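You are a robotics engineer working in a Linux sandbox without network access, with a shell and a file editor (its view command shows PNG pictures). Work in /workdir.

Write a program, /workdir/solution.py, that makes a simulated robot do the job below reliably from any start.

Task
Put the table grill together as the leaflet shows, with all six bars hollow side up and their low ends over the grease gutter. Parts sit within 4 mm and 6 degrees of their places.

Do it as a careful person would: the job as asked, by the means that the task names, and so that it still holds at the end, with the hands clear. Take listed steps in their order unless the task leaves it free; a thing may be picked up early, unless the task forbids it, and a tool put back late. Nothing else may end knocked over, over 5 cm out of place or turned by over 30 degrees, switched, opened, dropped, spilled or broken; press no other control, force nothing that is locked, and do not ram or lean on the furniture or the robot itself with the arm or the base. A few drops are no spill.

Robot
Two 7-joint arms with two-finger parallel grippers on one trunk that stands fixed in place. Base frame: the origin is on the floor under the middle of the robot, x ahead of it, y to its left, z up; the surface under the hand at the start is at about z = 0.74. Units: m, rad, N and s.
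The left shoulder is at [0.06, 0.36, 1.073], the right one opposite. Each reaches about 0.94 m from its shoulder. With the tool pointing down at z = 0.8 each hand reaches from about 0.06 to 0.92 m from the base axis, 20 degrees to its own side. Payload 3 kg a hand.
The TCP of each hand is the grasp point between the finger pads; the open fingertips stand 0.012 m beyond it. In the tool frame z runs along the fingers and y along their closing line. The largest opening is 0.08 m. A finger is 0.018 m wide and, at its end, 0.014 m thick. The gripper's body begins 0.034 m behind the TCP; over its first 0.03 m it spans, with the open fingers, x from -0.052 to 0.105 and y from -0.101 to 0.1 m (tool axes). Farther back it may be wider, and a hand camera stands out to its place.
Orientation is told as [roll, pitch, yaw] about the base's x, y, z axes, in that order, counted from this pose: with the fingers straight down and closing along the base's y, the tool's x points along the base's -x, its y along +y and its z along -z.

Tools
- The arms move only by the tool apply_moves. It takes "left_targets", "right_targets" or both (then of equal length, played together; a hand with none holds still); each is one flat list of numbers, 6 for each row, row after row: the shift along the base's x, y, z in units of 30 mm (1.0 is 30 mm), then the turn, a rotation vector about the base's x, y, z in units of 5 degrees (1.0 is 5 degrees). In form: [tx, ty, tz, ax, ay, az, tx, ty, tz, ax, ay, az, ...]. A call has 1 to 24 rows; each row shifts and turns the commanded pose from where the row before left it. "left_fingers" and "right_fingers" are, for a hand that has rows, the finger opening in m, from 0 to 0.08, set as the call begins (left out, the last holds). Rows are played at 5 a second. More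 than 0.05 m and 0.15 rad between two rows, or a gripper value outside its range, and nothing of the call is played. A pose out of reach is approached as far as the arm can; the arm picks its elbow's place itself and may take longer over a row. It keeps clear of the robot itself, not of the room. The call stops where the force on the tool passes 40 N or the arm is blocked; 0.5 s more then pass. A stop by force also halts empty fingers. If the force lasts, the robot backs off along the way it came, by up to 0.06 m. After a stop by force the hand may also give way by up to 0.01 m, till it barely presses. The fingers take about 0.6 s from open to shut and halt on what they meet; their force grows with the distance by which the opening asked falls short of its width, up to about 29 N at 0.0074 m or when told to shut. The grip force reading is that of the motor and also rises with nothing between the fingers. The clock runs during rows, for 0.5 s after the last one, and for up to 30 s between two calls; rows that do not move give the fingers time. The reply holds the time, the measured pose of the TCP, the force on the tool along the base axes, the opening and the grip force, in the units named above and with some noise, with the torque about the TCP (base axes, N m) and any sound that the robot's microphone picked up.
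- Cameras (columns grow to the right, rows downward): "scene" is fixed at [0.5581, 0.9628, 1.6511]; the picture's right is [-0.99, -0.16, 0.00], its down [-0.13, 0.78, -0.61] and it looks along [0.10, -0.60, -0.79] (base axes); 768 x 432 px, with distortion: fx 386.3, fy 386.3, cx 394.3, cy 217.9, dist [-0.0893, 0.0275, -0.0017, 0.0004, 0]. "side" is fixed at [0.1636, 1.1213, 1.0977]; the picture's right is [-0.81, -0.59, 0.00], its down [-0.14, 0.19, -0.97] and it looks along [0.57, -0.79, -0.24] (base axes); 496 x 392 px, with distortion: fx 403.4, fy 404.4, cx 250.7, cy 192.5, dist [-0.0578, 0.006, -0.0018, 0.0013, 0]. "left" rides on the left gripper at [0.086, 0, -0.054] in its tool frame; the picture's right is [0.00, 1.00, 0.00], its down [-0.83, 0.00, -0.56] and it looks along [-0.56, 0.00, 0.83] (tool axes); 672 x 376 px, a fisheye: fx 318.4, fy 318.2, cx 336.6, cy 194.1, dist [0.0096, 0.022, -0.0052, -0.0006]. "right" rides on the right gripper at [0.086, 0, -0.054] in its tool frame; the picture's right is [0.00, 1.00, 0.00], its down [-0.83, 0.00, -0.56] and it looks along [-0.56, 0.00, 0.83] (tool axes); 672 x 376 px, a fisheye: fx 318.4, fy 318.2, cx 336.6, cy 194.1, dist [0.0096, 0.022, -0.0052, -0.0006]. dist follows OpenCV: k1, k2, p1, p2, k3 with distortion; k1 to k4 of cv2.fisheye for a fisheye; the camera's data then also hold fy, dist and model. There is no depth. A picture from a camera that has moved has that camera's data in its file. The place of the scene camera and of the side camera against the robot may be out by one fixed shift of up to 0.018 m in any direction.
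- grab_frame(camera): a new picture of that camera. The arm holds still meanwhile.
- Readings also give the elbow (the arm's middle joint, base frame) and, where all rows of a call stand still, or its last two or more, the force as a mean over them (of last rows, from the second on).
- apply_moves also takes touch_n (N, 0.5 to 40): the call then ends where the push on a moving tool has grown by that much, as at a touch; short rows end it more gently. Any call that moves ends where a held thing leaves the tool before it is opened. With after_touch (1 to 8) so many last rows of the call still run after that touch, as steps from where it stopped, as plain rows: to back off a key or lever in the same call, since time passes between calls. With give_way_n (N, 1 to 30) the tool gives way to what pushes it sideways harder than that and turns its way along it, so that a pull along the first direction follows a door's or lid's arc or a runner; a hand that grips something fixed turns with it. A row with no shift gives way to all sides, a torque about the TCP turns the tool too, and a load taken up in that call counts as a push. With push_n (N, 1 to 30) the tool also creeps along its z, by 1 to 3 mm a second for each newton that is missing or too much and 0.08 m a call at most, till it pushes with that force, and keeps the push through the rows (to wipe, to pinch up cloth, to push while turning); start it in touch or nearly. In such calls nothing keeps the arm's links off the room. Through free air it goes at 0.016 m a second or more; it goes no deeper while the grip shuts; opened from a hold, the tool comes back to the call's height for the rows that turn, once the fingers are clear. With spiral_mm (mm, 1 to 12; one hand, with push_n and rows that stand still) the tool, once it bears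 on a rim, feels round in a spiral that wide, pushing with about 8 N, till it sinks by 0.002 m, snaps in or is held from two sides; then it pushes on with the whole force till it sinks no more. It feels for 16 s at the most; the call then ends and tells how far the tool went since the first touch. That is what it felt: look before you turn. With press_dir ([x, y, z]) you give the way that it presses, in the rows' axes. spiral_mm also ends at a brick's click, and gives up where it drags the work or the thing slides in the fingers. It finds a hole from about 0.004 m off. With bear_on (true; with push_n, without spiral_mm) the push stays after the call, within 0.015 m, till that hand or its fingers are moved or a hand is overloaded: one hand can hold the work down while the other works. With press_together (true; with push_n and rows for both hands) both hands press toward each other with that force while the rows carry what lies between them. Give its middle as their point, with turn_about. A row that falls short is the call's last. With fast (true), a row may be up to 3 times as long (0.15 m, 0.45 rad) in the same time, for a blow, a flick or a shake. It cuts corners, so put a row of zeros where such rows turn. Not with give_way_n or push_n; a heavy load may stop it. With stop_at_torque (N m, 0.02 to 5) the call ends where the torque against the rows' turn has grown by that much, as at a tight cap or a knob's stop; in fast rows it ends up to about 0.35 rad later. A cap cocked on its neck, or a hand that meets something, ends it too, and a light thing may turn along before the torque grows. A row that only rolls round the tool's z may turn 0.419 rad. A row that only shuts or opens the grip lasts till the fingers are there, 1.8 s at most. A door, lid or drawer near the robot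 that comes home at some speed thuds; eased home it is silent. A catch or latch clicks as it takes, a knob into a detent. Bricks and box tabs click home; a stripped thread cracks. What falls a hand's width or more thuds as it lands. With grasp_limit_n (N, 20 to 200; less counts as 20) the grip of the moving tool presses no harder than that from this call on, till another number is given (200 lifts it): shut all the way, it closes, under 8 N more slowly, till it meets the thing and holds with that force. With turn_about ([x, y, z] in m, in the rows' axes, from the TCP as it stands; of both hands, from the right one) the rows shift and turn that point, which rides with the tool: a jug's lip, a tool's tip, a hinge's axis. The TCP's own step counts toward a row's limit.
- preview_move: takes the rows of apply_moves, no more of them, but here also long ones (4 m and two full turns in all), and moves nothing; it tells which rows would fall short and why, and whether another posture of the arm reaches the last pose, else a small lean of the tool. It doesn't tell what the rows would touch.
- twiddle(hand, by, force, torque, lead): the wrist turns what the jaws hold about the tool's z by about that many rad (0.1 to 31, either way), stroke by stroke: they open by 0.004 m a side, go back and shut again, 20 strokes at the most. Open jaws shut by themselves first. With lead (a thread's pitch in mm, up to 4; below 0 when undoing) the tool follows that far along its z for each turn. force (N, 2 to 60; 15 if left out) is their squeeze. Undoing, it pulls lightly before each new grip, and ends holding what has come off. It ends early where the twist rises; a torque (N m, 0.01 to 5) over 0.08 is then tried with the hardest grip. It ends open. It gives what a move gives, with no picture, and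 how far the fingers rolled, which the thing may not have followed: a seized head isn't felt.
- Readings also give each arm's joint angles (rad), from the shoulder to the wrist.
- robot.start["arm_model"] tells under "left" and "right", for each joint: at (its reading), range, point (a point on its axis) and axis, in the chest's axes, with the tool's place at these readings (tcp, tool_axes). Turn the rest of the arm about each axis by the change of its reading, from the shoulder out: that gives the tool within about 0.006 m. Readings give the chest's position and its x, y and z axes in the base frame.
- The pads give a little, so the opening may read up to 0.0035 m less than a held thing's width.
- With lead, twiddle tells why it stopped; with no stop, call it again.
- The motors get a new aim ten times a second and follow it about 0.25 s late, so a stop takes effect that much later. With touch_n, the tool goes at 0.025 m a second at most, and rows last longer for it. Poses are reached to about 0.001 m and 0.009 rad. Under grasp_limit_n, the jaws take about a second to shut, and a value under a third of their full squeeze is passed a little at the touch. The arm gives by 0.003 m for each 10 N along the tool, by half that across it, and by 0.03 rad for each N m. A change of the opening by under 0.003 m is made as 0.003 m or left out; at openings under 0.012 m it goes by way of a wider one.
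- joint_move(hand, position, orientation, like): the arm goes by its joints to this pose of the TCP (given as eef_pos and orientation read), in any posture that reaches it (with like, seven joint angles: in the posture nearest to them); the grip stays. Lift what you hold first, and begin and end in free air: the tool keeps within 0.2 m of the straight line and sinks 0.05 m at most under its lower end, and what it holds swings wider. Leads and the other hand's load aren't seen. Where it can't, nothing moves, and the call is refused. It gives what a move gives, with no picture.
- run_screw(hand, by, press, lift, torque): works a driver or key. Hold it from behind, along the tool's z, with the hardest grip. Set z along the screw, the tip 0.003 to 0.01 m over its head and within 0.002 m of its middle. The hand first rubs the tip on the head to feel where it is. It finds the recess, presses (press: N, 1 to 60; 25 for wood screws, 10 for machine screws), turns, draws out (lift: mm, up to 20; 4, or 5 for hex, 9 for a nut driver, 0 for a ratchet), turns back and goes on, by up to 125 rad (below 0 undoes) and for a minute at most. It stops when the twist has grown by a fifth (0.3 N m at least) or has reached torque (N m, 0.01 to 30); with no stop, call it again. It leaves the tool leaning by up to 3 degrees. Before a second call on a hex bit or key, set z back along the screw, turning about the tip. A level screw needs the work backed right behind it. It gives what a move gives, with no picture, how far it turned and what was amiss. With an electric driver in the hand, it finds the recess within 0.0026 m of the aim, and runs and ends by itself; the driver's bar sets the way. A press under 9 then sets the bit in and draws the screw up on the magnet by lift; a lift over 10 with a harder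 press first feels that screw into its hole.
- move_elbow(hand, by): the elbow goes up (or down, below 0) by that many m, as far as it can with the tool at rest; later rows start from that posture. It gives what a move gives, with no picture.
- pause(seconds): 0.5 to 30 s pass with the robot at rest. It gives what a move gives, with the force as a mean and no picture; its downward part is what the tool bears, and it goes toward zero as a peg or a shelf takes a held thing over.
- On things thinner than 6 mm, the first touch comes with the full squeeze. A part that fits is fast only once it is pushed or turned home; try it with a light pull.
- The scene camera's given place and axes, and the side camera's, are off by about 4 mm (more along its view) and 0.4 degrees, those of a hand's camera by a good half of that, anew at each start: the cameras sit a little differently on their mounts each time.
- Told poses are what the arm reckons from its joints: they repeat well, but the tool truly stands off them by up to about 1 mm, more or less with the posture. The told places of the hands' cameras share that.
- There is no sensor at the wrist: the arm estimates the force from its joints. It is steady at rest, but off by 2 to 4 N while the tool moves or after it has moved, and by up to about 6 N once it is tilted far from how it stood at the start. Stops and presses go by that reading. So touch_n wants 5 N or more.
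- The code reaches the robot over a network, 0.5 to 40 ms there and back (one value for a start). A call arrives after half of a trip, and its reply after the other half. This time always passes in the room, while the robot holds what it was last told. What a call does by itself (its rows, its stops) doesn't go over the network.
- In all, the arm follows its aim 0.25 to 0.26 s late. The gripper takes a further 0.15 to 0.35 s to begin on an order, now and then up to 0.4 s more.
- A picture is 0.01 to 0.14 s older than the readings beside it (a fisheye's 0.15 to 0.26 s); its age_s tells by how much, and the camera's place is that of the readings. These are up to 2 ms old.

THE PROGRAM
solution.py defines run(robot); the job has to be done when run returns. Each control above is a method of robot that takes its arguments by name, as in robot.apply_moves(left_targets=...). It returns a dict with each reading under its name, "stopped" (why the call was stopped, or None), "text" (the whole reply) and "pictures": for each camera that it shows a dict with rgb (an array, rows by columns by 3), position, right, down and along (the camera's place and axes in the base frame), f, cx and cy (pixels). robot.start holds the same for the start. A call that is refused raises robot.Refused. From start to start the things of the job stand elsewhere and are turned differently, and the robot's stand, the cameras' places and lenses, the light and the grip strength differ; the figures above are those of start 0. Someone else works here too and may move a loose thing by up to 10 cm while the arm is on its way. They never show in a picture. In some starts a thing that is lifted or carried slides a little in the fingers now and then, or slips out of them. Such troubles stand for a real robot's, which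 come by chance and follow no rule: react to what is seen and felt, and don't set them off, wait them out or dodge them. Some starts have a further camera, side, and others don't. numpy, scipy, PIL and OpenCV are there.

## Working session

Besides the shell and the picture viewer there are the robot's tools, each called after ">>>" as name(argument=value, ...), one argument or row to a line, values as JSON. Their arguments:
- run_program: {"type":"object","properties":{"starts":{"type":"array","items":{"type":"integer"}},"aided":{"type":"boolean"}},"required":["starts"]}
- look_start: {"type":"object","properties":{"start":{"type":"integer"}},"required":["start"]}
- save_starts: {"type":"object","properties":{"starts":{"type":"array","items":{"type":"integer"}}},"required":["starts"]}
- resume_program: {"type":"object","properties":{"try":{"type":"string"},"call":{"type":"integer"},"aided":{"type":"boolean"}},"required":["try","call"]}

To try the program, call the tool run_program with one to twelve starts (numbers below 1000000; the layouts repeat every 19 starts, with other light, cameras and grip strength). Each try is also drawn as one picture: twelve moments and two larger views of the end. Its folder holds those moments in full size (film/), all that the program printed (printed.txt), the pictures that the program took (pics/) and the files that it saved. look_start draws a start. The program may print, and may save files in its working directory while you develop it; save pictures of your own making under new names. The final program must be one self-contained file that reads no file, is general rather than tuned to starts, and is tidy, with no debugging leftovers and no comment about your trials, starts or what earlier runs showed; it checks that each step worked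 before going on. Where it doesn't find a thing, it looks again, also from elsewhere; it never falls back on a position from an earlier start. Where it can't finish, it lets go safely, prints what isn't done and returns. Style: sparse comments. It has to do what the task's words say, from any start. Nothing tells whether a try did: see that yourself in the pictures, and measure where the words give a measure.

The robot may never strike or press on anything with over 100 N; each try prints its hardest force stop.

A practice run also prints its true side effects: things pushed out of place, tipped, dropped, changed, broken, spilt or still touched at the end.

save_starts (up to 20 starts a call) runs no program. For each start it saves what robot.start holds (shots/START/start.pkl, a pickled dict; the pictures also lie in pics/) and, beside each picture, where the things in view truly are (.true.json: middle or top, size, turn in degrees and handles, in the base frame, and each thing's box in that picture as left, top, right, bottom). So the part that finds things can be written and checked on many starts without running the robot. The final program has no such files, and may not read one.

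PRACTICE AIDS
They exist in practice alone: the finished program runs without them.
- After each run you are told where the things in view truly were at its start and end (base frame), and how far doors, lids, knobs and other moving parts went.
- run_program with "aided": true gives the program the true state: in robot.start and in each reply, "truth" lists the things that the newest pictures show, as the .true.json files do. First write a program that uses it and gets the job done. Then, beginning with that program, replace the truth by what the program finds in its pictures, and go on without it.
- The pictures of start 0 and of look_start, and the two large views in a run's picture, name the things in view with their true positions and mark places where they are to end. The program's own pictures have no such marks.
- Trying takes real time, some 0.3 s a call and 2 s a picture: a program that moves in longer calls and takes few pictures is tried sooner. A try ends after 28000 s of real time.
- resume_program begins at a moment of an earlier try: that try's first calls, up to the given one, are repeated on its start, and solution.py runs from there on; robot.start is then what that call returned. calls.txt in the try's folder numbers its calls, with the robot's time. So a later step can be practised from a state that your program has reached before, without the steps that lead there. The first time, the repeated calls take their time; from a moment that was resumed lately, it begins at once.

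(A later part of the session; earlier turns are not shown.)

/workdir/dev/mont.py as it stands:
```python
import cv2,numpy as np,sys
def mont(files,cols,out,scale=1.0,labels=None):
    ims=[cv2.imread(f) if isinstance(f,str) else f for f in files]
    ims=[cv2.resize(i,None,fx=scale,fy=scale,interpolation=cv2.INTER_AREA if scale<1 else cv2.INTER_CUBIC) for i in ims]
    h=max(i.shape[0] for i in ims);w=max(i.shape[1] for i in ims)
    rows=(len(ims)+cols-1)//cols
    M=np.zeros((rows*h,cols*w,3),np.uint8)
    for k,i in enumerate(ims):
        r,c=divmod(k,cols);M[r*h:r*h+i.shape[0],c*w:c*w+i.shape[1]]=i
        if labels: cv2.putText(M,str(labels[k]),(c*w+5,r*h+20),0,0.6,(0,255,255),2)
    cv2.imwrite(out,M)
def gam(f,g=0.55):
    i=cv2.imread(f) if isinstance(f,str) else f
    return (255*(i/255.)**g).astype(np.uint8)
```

```bash
cd /workdir; ls; ls src dev runs; wc -l src/*; cat src/a_base.py src/b_shapes.py src/c_parts.py
```

```text
dev
pics
runs
shots
solution.py
src
start0
dev:
cam.py
fitdims.py
lib.py
m1.png
m2.png
mont.py
o1.txt
o2.txt
overview.py
overview.txt
rect.py
t1.py
t2.py
t3.py
t4.py
t5.py
xlib.py

runs:
002_start0
003_start10
003_start4
005_start13
006_start13
007_start11

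src:
a_base.py
b_shapes.py
c_parts.py
d_vision.py
   54 src/a_base.py
   81 src/b_shapes.py
  127 src/c_parts.py
  259 src/d_vision.py
  521 total
import itertools

import cv2
import numpy as np
from scipy.ndimage import gaussian_filter1d
from scipy.spatial.transform import Rotation

MM = 0.001
DEG = np.pi / 180
TABLE_Z = 0.74
UP = np.array([0.0, 0.0, 1.0])
DOWNWARD = np.diag([-1.0, 1.0, -1.0, 1.0])


def shift(x=0.0, y=0.0, z=0.0):
    T = np.eye(4)
    T[:3, 3] = x, y, z
    return T


def turn(x=0.0, y=0.0, z=0.0):
    T = np.eye(4)
    T[:3, :3] = Rotation.from_rotvec([x, y, z]).as_matrix()
    return T


def from_vector(v):
    return shift(*v[:3]) @ turn(*v[3:])


def to_vector(T):
    return np.r_[T[:3, 3], Rotation.from_matrix(T[:3, :3]).as_rotvec()]


def inv(T):
    return np.linalg.inv(T)


def carry(T, points):
    return np.asarray(points) @ T[:3, :3].T + T[:3, 3]


def yaw_of(T):
    return np.arctan2(T[1, 0], T[0, 0])


def wrap(angle):
    return (angle + np.pi) % (2 * np.pi) - np.pi


def unit(v):
    return v / np.maximum(np.linalg.norm(v, axis=-1, keepdims=True), 1e-12)


def box_cloud(half):
    """Points on a box's surface, at most 12 mm apart."""
    axes = [np.linspace(-h, h, int(np.ceil(2 * h / 0.012)) + 1) for h in half]
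    grid = np.stack(np.meshgrid(*axes), -1).reshape(-1, 3)
    return grid[(np.abs(grid) > half - 1e-9).any(1)]


class Shape:
    """Solid boxes and sampled convex edges of a thing, given in mm in its own frame."""

    def __init__(self, spacing=4.0, dark=False):
        self.spacing, self.dark = spacing, dark
        self.boxes = []
        self.lines = []

    def solid(self, lo, hi, frame=np.eye(4)):
        lo, hi = np.array(lo) * MM, np.array(hi) * MM
        self.boxes.append((frame @ shift(*(lo + hi) / 2), np.abs(hi - lo) / 2))

    def line(self, a, b, n1, n2):
        self.lines.append([np.array(v, float) for v in (a, b, n1, n2)])

    def prism(self, outline, axis, lo, hi):
        """Edges of an anticlockwise outline that is drawn out along an axis."""
        u, v, w = np.eye(3)[[i for i in range(3) if i != axis] + [axis]]
        corners = [a * u + b * v for a, b in outline]
        sides = [unit(b - a) for a, b in zip(corners, corners[1:] + corners[:1])]
        normals = [s @ v * u - s @ u * v for s in sides]
        for i, a in enumerate(corners):
            b = corners[(i + 1) % len(corners)]
            self.line(a + lo * w, b + lo * w, normals[i], -w)
            self.line(a + hi * w, b + hi * w, normals[i], w)
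            if sides[i] @ normals[i - 1] < -0.5:
                self.line(a + lo * w, a + hi * w, normals[i - 1], normals[i])

    def block(self, lo, hi):
        lo, hi = np.minimum(lo, hi), np.maximum(lo, hi)
        self.solid(lo, hi)
        self.prism([(lo[0], lo[1]), (hi[0], lo[1]), (hi[0], hi[1]), (lo[0], hi[1])], 2, lo[2], hi[2])

    def add(self, other, pose):
        self.boxes += [(pose @ frame, half) for frame, half in other.boxes]
        R, offset = pose[:3, :3], pose[:3, 3] / MM
        self.lines += [[R @ a + offset, R @ b + offset, R @ n1, R @ n2] for a, b, n1, n2 in other.lines]

    def finish(self):
        self.frames = np.array([inv(frame) for frame, _ in self.boxes])
        self.halves = np.array([half for _, half in self.boxes])
        self.cloud = np.vstack([carry(frame, box_cloud(half)) for frame, half in self.boxes])
        rows = []
        for k, (a, b, n1, n2) in enumerate(self.lines):
            length = np.linalg.norm(b - a)
            count = int(np.clip(length / self.spacing, 2, 24)) if length > 4.5 else 0
            for s in np.linspace(2.2, length - 2.2, count):
                rows.append(np.r_[(a + (b - a) * s / length) * MM, (b - a) / length, n1, n2, k])
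        rows = np.array(rows).reshape(-1, 13)
        p, n1, n2 = rows[:, :3], rows[:, 6:9], rows[:, 9:12]
        buried = np.zeros(len(rows), bool)
        for probe in (n1 + n2, n1 - 0.3 * n2, n2 - 0.3 * n1):
            buried |= self.contains(p + 0.4 * MM * probe)
        rows = rows[~buried]
        self.points, self.tangents, self.n1, self.n2 = (rows[:, i:i + 3] for i in (0, 3, 6, 9))
        self.line_of = rows[:, 12].astype(int)
        return self

    def in_boxes(self, points):
        return np.einsum("bij,nj->bni", self.frames[:, :3, :3], points) + self.frames[:, None, :3, 3]

    def contains(self, points, margin=0.0):
        return (np.abs(self.in_boxes(points)) < self.halves[:, None] + margin).all(2).any(0)

    def cuts(self, eye, points, near=0.0, far=1.0, margin=0.0):
        """Which rays from the eye meet the shape between these fractions of the way to the points."""
        start = self.in_boxes(eye[None])
        ray = self.in_boxes(points) - start
        ray[np.abs(ray) < 1e-12] = 1e-12
        half = self.halves[:, None] + margin
        a, b = (-half - start) / ray, (half - start) / ray
        return (np.maximum(np.minimum(a, b).max(2), near) < np.minimum(np.maximum(a, b).min(2), far)).any(0)


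def brazier_shape(length=118.0, width=83.0, wall=4.0, foot=21.0, floor=24.0, front=62.0, rear=80.0, top=98.0,
                  slot_y=60.0, slot=4.0, front_seat=74.0, rear_seat=82.0, hook_x=75.0, hook_w=7.0,
                  hook_z=58.0, hook_y=119.0, lip=67.0):
    """x along the rails, y from the hooks to the rear wall, z up from the table."""
    s = Shape(dark=True)
    inner = length - wall
    s.solid((-length, -width, foot), (length, width, floor))
    s.block((-inner, -width, foot), (inner, wall - width, front))
    s.block((-inner, width - wall, foot), (inner, width, rear))
    steps = [(-width, top), (-slot_y - slot, front_seat), (-slot_y + slot, top),
             (slot_y - slot, rear_seat), (slot_y + slot, top), (width, top)]
    spans = [(a, b, z) for (a, z), (b, _) in zip(steps, steps[1:])]
    outline = [(-width, foot), (width, foot)] + [p for a, b, z in spans[::-1] for p in ((b, z), (a, z))]
    for side in (-1, 1):
        lo, hi = sorted((side * inner, side * length))
        s.prism(outline, 0, lo, hi)
        for a, b, z in spans:
            s.solid((lo, a, foot), (hi, b, z))
        x = side * hook_x
        s.block((x - hook_w, 3 - hook_y, hook_z - 4), (x + hook_w, -width, hook_z))
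        s.block((x - hook_w, -hook_y, hook_z - 4), (x + hook_w, 3 - hook_y, lip))
        s.solid((side * 138, -45, 52), (side * 154, 45, 68))
        for y in (-62, 62):
            s.solid((side * 90, y - 8, 0), (side * 106, y + 8, foot))
    return s.finish()


def tray_shape(length, width, height, wall=2.0):
    s = Shape()
    s.solid((-length, -width, 0), (length, width, wall))
    for side in (-1, 1):
        s.block((-length, side * width, 0), (length, side * (width - wall), height))
        s.block((side * length, wall - width, 0), (side * (length - wall), width - wall, height))
    return s.finish()


def rail_shape(length=128.0, half=3.0, top=42.0, depth=9.0, ear=12.0, body=113.0, foot=109.0):
    s = Shape(3.0)
    notches = [p for x in np.arange(90, -91, -36) for p in ((x + depth, top), (x, top - depth), (x - depth, top))]
    end = [(foot, 0), (body, 7), (body, ear), (length, ear), (length, top)]
    s.prism(end + notches + [(-x, z) for x, z in end[::-1]], 1, -half, half)
    s.solid((-foot, -half, 0), (foot, half, ear))
    s.solid((-length, -half, ear), (length, half, top - depth))
    for x in np.arange(-108, 109, 36):
        s.solid((x - 9, -half, top - depth), (x + 9, half, top))
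    return s.finish()


def bar_shape(length=95.0, edge=12.3, sheet=2.0):
    """x along the bar, z up from the keel of the V."""
    s = Shape(3.0, dark=True)
    t = sheet / 2 ** 0.5
    s.prism([(0, 0), (edge, edge), (edge - t, edge + t), (0, 2 * t), (t - edge, edge + t), (-edge, edge)],
            0, -length, length)
    leg = edge * 2 ** 0.5
    s.solid((-length, 0, 0), (length, leg, sheet), turn(x=45 * DEG))
    s.solid((-length, 0, 0), (length, sheet, leg), turn(x=45 * DEG))
    return s.finish()


def rail_stand_shape():
    s = Shape()
    s.block((-95, -50, 0), (95, 50, 10))
    for x, y, side in itertools.product((-75, 75), (-25, 25), (-1, 1)):
        s.block((x - 12, y + side * 3.5, 10), (x + 12, y + side * 15.5, 24))
    return s.finish()


def bar_stand_shape():
    s = Shape()
    s.solid((-70, -120, 0), (70, 120, 8))
    for x in (-60, 60):
        s.solid((x - 6, -120, 8), (x + 6, 120, 20))
    return s.finish()


def loaded(stand, part, seats):
    s = Shape(6.0, part.dark)
    s.add(stand, np.eye(4))
    for seat in seats:
        s.add(part, seat)
    return s.finish()


def hand_shape(opening):
    s = Shape()
    gap = opening / 2 / MM
    for side in (-1, 1):
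        s.solid((-9, side * gap, -6), (9, side * (gap + 14), 11))
        s.solid((-9, side * (gap + 8), -14), (9, side * (gap + 19), -6))
        s.solid((-10, side * (gap + 12), -24), (10, side * (gap + 24), -14))
        s.solid((-11, side * (gap + 4), -34), (11, side * (gap + 27), -24))
    s.solid((-28, -101, -130), (28, 101, -34))
    s.solid((-52, -30, -130), (-28, 30, -34))
    return s


def fingertip_edges(opening):
    """Points and directions, in the tool frame, of the fingertips' edges that the hand's camera sees."""
    lines = [((9, 2, 10.05), (9, 7.7, 10.05)), ((9, 9.2, -3.5), (9, 9.2, 8.5)), ((9, 14.1, -3.5), (9, 14.1, 8.5)),
             ((9, 3, -5), (9, 7.7, -5)), ((-8.4, 2, -5), (-8.4, 7.2, -5)), ((-6.4, 8.2, -5), (7, 8.2, -5))]
    one = np.array(lines) * MM + (0, opening / 2, 0)
    ends = np.vstack([one, one * (1, -1, 1)])
    points = np.linspace(ends[:, 0], ends[:, 1], 8, axis=1).reshape(-1, 3)
    return points, np.repeat(unit(ends[:, 1] - ends[:, 0]), 8, axis=0)


BRAZIER = brazier_shape()
PAN = tray_shape(101.5, 54.5, 27)
GUTTER = tray_shape(109.3, 13.5, 19.5)
RAIL = rail_shape()
BAR = bar_shape()
RAIL_STAND = rail_stand_shape()
BAR_STAND = bar_stand_shape()
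RAIL_SEATS = [shift(0, y, 0.010) for y in (-0.025, 0.025)]
BAR_SEATS = [shift(0, y, 0.021) for y in np.linspace(-0.1, 0.1, 6)]
RAIL_SET = loaded(RAIL_STAND, RAIL, RAIL_SEATS)
BAR_SET = loaded(BAR_STAND, BAR, BAR_SEATS)

# The places in the brazier's frame, as the leaflet shows them.
PAN_PLACE = shift(0, 0, 0.024)
RAIL_PLACES = [shift(0, 0.060, 0.070), shift(0, -0.060, 0.062)]
GUTTER_PLACE = shift(0, -0.0995, 0.058)
BAR_PLACES = [shift(x, -0.012, 0.0984) @ turn(x=np.arctan2(8, 120)) @ turn(z=90 * DEG)
              for x in np.linspace(-0.09, 0.09, 6)]
```

```bash
cd /workdir; cat src/d_vision.py; cat dev/lib.py; cat dev/t5.py
```

```text
class View:
    """A hand camera's picture. The mount holds the estimated error of that camera's told place."""

    def __init__(self, picture, tool, opening, mount):
        u, _, v = np.linalg.svd(np.array([picture["right"], picture["down"], picture["along"]], float).T)
        self.told = shift(*picture["position"])
        self.told[:3, :3] = u @ v
        self.focal = np.array([picture["f"], picture.get("fy", picture["f"])])
        self.centre = np.array([picture["cx"], picture["cy"]])
        self.dist = np.array(picture["dist"], float)
        self.tool, self.opening, self.mount = tool, opening, mount
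        self.hand = hand_shape(opening).finish()
        self.image = cv2.GaussianBlur(np.asarray(picture["rgb"], np.float32), (0, 0), 0.5)

    @property
    def pose(self):
        return self.told @ from_vector(self.mount)

    @property
    def eye(self):
        return self.pose[:3, 3]

    def project(self, points):
        c = carry(inv(self.pose), points)
        r = np.maximum(np.hypot(c[..., 0], c[..., 1]), 1e-9)
        angle = np.arctan2(r, c[..., 2])
        a2, k = np.minimum(angle, 1.4) ** 2, self.dist
        bent = angle * (1 + a2 * (k[0] + a2 * (k[1] + a2 * (k[2] + a2 * k[3]))))
        return c[..., :2] * (bent / r)[..., None] * self.focal + self.centre

    def inside(self, pixels, border=5):
        size = np.array(self.image.shape[1::-1])
        within = ((pixels > border) & (pixels < size - 1 - border)).all(-1)
        return within & (np.linalg.norm((pixels - self.centre) / self.focal, axis=-1) < 1.05)

    def sees(self, points, blockers=()):
        seen = self.inside(self.project(points))
        for shape, pose, margin in [(self.hand, self.tool, 1.5 * MM)] + [(s, T, 0.0) for s, T in blockers]:
            back = inv(pose)
            seen[seen] = ~shape.cuts(carry(back, self.eye), carry(back, points[seen]), far=0.985, margin=margin)
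        return seen

    def sample(self, pixels):
        if pixels.size == 0:
            return np.zeros(pixels.shape[:-1] + (3,), np.float32)
        return cv2.remap(self.image, pixels.astype(np.float32), None, cv2.INTER_LINEAR,
                         borderMode=cv2.BORDER_REPLICATE)


class Profiles:
    """A picture's contrast across expected edges, for offsets within a radius (px)."""

    STEP = 0.5

    def __init__(self, view, points, tangents, outward, radius):
        self.points, self.pixels = points, view.project(points)
        slopes = np.stack([view.project(points + 1e-5 * e) - self.pixels for e in np.eye(3)], 2) / 1e-5
        along = unit(np.einsum("nij,nj->ni", slopes, tangents))
        across = along[:, ::-1] * (1, -1)
        gain = np.einsum("ni,nij->nj", across, slopes)
        sign = np.where((gain * outward).sum(1) < 0, -1, 1)[:, None]
        self.across, self.gain = across * sign, gain * sign
        self.offsets = np.arange(-radius - 2, radius + 2.1, self.STEP)
        line = self.pixels[:, None] + self.offsets[:, None] * self.across[:, None]
        profile = sum(view.sample(line + d * along[:, None]) for d in (-1.5, 0, 1.5)) / 3
        self.slope = gaussian_filter1d(profile, 1.0, axis=1, order=1, mode="nearest") / self.STEP
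        self.strength = np.linalg.norm(self.slope, axis=2)
        level = gaussian_filter1d(np.linalg.norm(profile, axis=2), 3.0, axis=1, mode="nearest")
        self.contrast = self.strength / (level + 40) * view.inside(line, 2)
        self.weight = np.ones(len(points))

    def motion(self, frame):
        """Pixels of edge shift for each component of a small move of the points, in that frame."""
        gain = self.gain @ frame[:3, :3]
        return np.c_[gain, np.cross(carry(inv(frame), self.points), gain)]

    def nearest(self, radius):
        """Offset (px) and quality (0 to 1) of the best edge near each sample."""
        s = self.strength
        peak = np.zeros(s.shape, bool)
        peak[:, 1:-1] = (s[:, 1:-1] > s[:, :-2]) & (s[:, 1:-1] >= s[:, 2:])
        quality = np.clip((self.contrast - 0.015) / 0.06, 0, 1) * (peak & (np.abs(self.offsets) <= radius))
        merit = quality * (1 + 2 * np.minimum(self.contrast, 0.3)) * (1 - 0.6 * np.abs(self.offsets) / radius)
        rows, best = np.arange(len(s)), np.clip(merit.argmax(1), 1, s.shape[1] - 2)
        a, b, c = s[rows, best - 1], s[rows, best], s[rows, best + 1]
        fine = np.clip(0.5 * (a - c) / np.minimum(a - 2 * b + c, -1e-6), -0.5, 0.5)
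        return self.offsets[best] + fine * self.STEP, quality[rows, best]


class Edges(Profiles):
    """The profiles of those edges of a shape that a view shows."""

    def __init__(self, view, shape, pose, radius, blockers=()):
        eye = carry(inv(pose), view.eye)
        sight = unit(shape.points - eye)
        facing1, facing2 = -(sight * shape.n1).sum(1), -(sight * shape.n2).sum(1)
        outward = shape.n1 + shape.n2
        lifted = shape.points + 0.3 * MM * outward
        keep = (np.maximum(facing1, facing2) > 0.03) & (np.abs((sight * shape.tangents).sum(1)) < 0.95)
        keep[keep] = view.sees(carry(pose, lifted[keep]), blockers)
        keep[keep] = ~shape.cuts(eye, lifted[keep])
        R = pose[:3, :3].T
        super().__init__(view, carry(pose, shape.points[keep]), shape.tangents[keep] @ R, outward[keep] @ R, radius)
        self.index = np.flatnonzero(keep)
        contour = np.minimum(facing1, facing2)[keep] < 0.03
        self.outline = contour & ~shape.cuts(eye, lifted[keep], 1.0, 9.0)
        self.weight = np.where(self.outline, 1.0, np.where(contour, 0.5, 0.3))
        if shape.dark:
            self.contrast *= np.where(self.outline[:, None] & (self.slope.sum(2) < 0), 0.35, 1.0)


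def best_move(profiles, motion, spread):
    """The small move, of about that spread, that lays the most expected edges on edges of the pictures."""
    contrast = np.vstack([p.contrast for p in profiles])
    merit = np.sqrt(np.clip(contrast - 0.01, 0, 0.25)) * np.concatenate([p.weight for p in profiles])[:, None]
    merit[:, [0, -1]] = 0
    every = slice(None, None, 1 + len(merit) // 700)
    merit, motion = merit[every].astype(np.float32), (motion[every] / Profiles.STEP).astype(np.float32)
    rows, middle = np.arange(len(merit)), merit.shape[1] // 2
    random = np.random.default_rng(0)
    seeds = np.zeros((1, 6))
    for scale, blur in ((1.2, 3.5), (0.35, 2.0), (0.15, 1.2), (0.06, 1.0)):
        table = gaussian_filter1d(merit, blur, axis=1, mode="constant")
        moves = np.vstack([seeds, np.repeat(seeds, 2400 // len(seeds), 0) + scale * random.normal(size=(2400, 6))])
        columns = np.clip(((moves * spread).astype(np.float32) @ motion.T + middle + 0.5).astype(int), 0, 2 * middle)
        score = table[rows, columns].sum(1) - 0.25 * (moves ** 2).sum(1)
        seeds = moves[np.argsort(-score)[:24]]
    return seeds[0] * spread


def solve(profiles, motion, radius, spread, offset):
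    """A robust step towards the nearest edges, held back by the spread round an earlier estimate."""
    found, quality = map(np.concatenate, zip(*[p.nearest(radius) for p in profiles]))
    quality = quality * np.concatenate([p.weight for p in profiles])
    step, prior = np.zeros(6), np.diag(spread ** -2.0)
    for _ in range(4):
        weight = quality / (1 + ((found - motion @ step) / (0.45 * radius)) ** 2) ** 2
        normal = motion.T @ (motion * weight[:, None]) + prior
        step = np.linalg.solve(normal, motion.T @ (weight * found) - prior @ offset)
    return step, np.sqrt(np.diag(np.linalg.inv(normal)))


def spread(x=0.0, y=0.0, z=0.0, roll=0.0, pitch=0.0, yaw=0.0):
    """How far (mm, degrees) a pose may be off, in the thing's own frame."""
    return np.maximum([x * MM, y * MM, z * MM, roll * DEG, pitch * DEG, yaw * DEG], 1e-5)


class Fit:
    """The pose near a guess at which a shape's edges lie best on those in the views."""

    def __init__(self, shape, guess, views, doubt, blockers=(), reach=16):
        self.pose, self.error, self.support, self.count = guess, doubt, 0.0, 0
        for radius in (reach, 3.0, 2.5, 2.0, 2.0):
            edges = [Edges(view, shape, self.pose, radius, blockers) for view in views]
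            motion = np.vstack([e.motion(self.pose) for e in edges])
            if len(motion) < 12:
                return
            if radius == reach:
                step = best_move(edges, motion, doubt)
            else:
                step, self.error = solve(edges, motion, radius, doubt, to_vector(inv(guess) @ self.pose))
            self.pose = self.pose @ from_vector(step)
        found, quality = map(np.concatenate, zip(*[e.nearest(2.0) for e in edges]))
        weight = np.concatenate([e.weight for e in edges])
        self.support = weight @ (np.minimum(2 * quality, 1) * (np.abs(found) < 1.5)) / weight.sum()
        self.count = len(weight)


def calibrate(views):
    """Finds the error of a hand camera's told place from where the fingertips show."""
    mount = views[0].mount
    doubt = spread(1.6, 1.6, 3.2, 0.12, 0.12, 0.12)
    mount[:] = 0
    for radius in (24, 3.0, 2.0, 2.0, 1.5):
        profiles = []
        for view in views:
            points, tangents = fingertip_edges(view.opening)
            profiles.append(Profiles(view, carry(view.tool, points), tangents @ view.tool[:3, :3].T, UP, radius))
        motion = -np.vstack([p.motion(view.pose) for p, view in zip(profiles, views)])
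        mount += best_move(profiles, motion, doubt) if radius > 3 else solve(profiles, motion, radius, doubt, mount)[0]
    return np.mean([(np.abs(found) < 1) & (quality > 0.2) for found, quality in (p.nearest(1.5) for p in profiles)])


class Plan:
    """Maps of edge directions on level planes over the table, in which shapes are searched for."""

    CELL = 0.003
    BINS = 12

    def __init__(self, views, low=(0.40, -0.60), high=(1.10, 0.95)):
        self.views, self.low = views, np.array(low)
        self.size = ((np.array(high) - low) / self.CELL).astype(int)
        self.maps = {}

    def level(self, z):
        if z not in self.maps:
            x, y = (self.low[i] + (np.arange(2 * self.size[i]) - 0.5) * self.CELL / 2 for i in (0, 1))
            grid = np.stack(np.broadcast_arrays(x[:, None], y[None], z), -1)
            total, seen = np.zeros((self.BINS, *self.size), np.float32), np.zeros(self.size, np.float32)
            for view in self.views:
                pixels = view.project(grid)
                flat = cv2.GaussianBlur(view.sample(pixels), (0, 0), 0.6)
                gx, gy = (cv2.Sobel(flat, cv2.CV_32F, *d) / 8 for d in ((0, 1), (1, 0)))
                xx, yy, xy = (cv2.blur((a * b).sum(2), (2, 2)) for a, b in ((gx, gx), (gy, gy), (gx, gy)))
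                contrast = ((xx - yy) ** 2 + 4 * xy ** 2) ** 0.25 / (np.linalg.norm(flat, axis=2) + 40)
                merit, double = np.sqrt(np.clip((contrast - 0.015) / 0.1, 0, 1)), np.arctan2(2 * xy, xx - yy)
                coarse = grid[::8, ::8]
                shown = view.sees(coarse.reshape(-1, 3)).reshape(coarse.shape[:2])
                trust = shown * (view.eye[2] - z) ** 2 / ((coarse - view.eye) ** 2).sum(2) ** 2
                trust = cv2.resize(cv2.erode(trust.astype(np.float32), None), tuple(self.size[::-1]))
                for k in range(self.BINS):
                    agree = np.clip((np.cos(double - 2 * np.pi * k / self.BINS) - 0.6) / 0.3, 0, 1)
                    total[k] += trust * cv2.dilate(merit * agree, np.ones((4, 4)))[1::2, 1::2]
                seen += trust
            self.maps[z] = np.pad(total / (seen + 0.1), ((0, 0), (70, 70), (70, 70)))
        return self.maps[z]

    def candidates(self, shape, rest, count, turns=np.pi, allowed=None):
        """Likely poses of a shape that lies in the rest pose, shifted and turned on the table."""
        points, tangents = carry(rest, shape.points), shape.tangents @ rest[:3, :3].T
        rising = np.maximum(shape.n1 @ rest[2, :3], shape.n2 @ rest[2, :3])
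        top = (rising > 0.5) & (np.abs(tangents[:, 2]) < 0.3) & (points[:, 2] > (points[:, 2].max() + TABLE_Z) / 2)
        chosen = np.flatnonzero(top)
        chosen = chosen[np.linspace(0, len(chosen) - 1, min(len(chosen), 110)).astype(int)]
        maps = [self.level(round(float(z) / 0.004) * 0.004) for z in points[chosen, 2]]
        normals = np.arctan2(tangents[chosen, 0], -tangents[chosen, 1])
        best, best_yaw = np.zeros(self.size, np.float32), np.zeros(self.size, np.float32)
        for yaw in np.arange(0, turns, 3 * DEG):
            cells = np.round(carry(turn(z=yaw), points[chosen])[:, :2] / self.CELL).astype(int) + 70
            bins = np.round((normals + yaw) / np.pi * self.BINS).astype(int) % self.BINS
            score = np.zeros(self.size, np.float32)
            for level, k, (i, j) in zip(maps, bins, cells):
                score += level[k, i:i + self.size[0], j:j + self.size[1]]
            best_yaw[score > best] = yaw
            np.maximum(best, score, out=best)
        poses = []
        peaks = np.argwhere((best == cv2.dilate(best, np.ones((7, 7)))) & (best > 0.25 * len(chosen)))
        for cell in peaks[np.argsort(-best[tuple(peaks.T)])][:300]:
            pose = shift(*(self.low + cell * self.CELL)) @ turn(z=float(best_yaw[tuple(cell)])) @ rest
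            if len(poses) < count and (allowed is None or allowed(pose)):
                poses.append(pose)
        return poses


def table_front(views):
    """The table's front edge as (x at y = 0, slope), from the step in hue between floor and table."""
    x, y = np.arange(0.36, 0.80, 0.002), np.linspace(-0.3, 0.7, 41)
    slopes = np.linspace(-0.2, 0.2, 41)
    score = np.zeros((len(slopes), len(x)))
    for view, (i, slope) in itertools.product(views, enumerate(slopes)):
        grid = np.stack(np.broadcast_arrays(x[:, None] + slope * y, y, TABLE_Z - 0.035), -1)
        pixels = view.project(grid)
        colour = view.sample(pixels) + 8
        step = gaussian_filter1d(np.log(colour[..., 1] / colour[..., 0]), 2.0, axis=0, order=1)
        score[i] += (np.clip(step, -0.03, 0.03) * view.inside(pixels, 12)).sum(1)
    i, j = np.unravel_index(score.argmax(), score.shape)
    return x[j], slopes[i]


import sys,json,glob,re,pickle,os,time
src=''.join(open(f).read() for f in sorted(glob.glob('/workdir/src/[a-z]_*.py')))
exec(compile(src,'all_src','exec'),globals())
from mont import mont,gam
NOM=None
def loadview(f,mount,opening=0.08,tool=None):
    f=f[:-4] if f.endswith('.png') else f
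    p=json.load(open(f+'.json'));p['rgb']=cv2.imread(f+'.png')[...,::-1].copy()
    v=View(p,np.eye(4),opening,mount)
    if tool is None:
        M=np.eye(4);M[:3,:3]=np.array([[0,1,0],[-0.8269,0,-0.5624],[-0.5624,0,0.8269]]).T;M[:3,3]=[0.0855,0,-0.054]
        tool=v.told@inv(M)
    v.tool=tool;v.name=os.path.basename(f)
    return v
def overlay(v,items,scale=2,g=0.6,r=2.5,blockers=()):
    im=gam(np.clip(v.image[...,::-1],0,255).astype(np.uint8),g);im=cv2.resize(im,None,fx=scale,fy=scale,interpolation=cv2.INTER_CUBIC)
    for sh,T in items:
        e=Edges(v,sh,T,3,blockers);d,q=e.nearest(r)
        for p,dd,qq,o in zip(e.pixels,d,q,e.outline):
            c=(0,255,0) if qq>0.2 and abs(dd)<0.7 else (0,255,255) if qq>0.2 else (0,0,255)
            cv2.circle(im,tuple(int(round(a*16)) for a in (p+0.5)*scale-0.5),16,c,-1,cv2.LINE_AA,4)
    return im
def tpose(c,yaw,z=0.74): return shift(c[0],c[1],z)@turn(z=yaw*DEG)
def toolpose(pos,ori):
    T=shift(*pos);T[:3,:3]=Rotation.from_euler('xyz',ori).as_matrix()@DOWNWARD[:3,:3];return T
def startviews(s):
    st=pickle.load(open(f'/workdir/shots/{s}/start.pkl','rb'));V=[]
    for h in ('left','right'):
        V.append(View(st['pictures'][h],toolpose(st[h+'_eef_pos'],st[h+'_orientation']),st[h+'_gripper_width'],np.zeros(6)))
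    return V
def truth(s):
    out=[]
    for f in glob.glob(f'/workdir/shots/{s}/pics/*.true.json'):
        for t in json.load(open(f))['things']:
            if not any(o['name']==t['name'] and o['centre']==t['centre'] for o in out): out.append(t)
    return out
def layout(s):
    T=truth(s);g=lambda n:[t for t in T if t['name']==n];L={}
    t=g('table brazier')[0];L['brazier']=tpose(t['centre'],t['yaw'])@shift(y=0.018)
    t=g('coal pan')[0];L['pan']=tpose(t['centre'],t['yaw'])
    t=g('grease gutter')[0];L['gutter']=tpose(t['centre'],t['yaw'])
    r=g('notched rail');L['rails']=tpose(np.mean([t['centre'] for t in r],0),r[0]['yaw'])
    r=g('grill bar');L['bars']=tpose(np.mean([t['centre'] for t in r],0),r[0]['yaw']+90)
    return L
def perr(A,B,sym=True):
    d=to_vector(inv(B)@A);y=wrap(yaw_of(A)-yaw_of(B))
    if sym: y=wrap(2*y)/2
    return np.r_[(A[:3,3]-B[:3,3])/MM,y/DEG]
from lib import *
np.set_printoptions(suppress=True,precision=1,linewidth=200)
E={}
for s in map(int,sys.argv[1:]):
    V=startviews(s);t0=time.time();c=[calibrate([v]) for v in V];L=layout(s);e=table_front(V);E[s]=e
    P=Plan(V);out=f'{s} cal {c[0]:.2f} {c[1]:.2f} edge {e[0]:.3f} {e[1]:.2f} '
    for n,sh,tu in (('brazier',BRAZIER,2*np.pi),('bars',BAR_SET,np.pi),('rails',RAIL_SET,np.pi),('pan',PAN,np.pi),('gutter',GUTTER,np.pi)):
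        C=P.candidates(sh,shift(z=TABLE_Z),4,tu)
        F=[Fit(sh,T,V,spread(4,4,0.5,0,0,1.5)) for T in C]
        good=[np.abs(perr(f.pose,L[n],n!='brazier')).max()<6 for f in F]
        out+=f'| {n} '+' '.join(('*' if g else '')+f'{f.support:.2f}' for f,g in zip(F,good))+' '
    print(out,round(time.time()-t0,1),flush=True)
```

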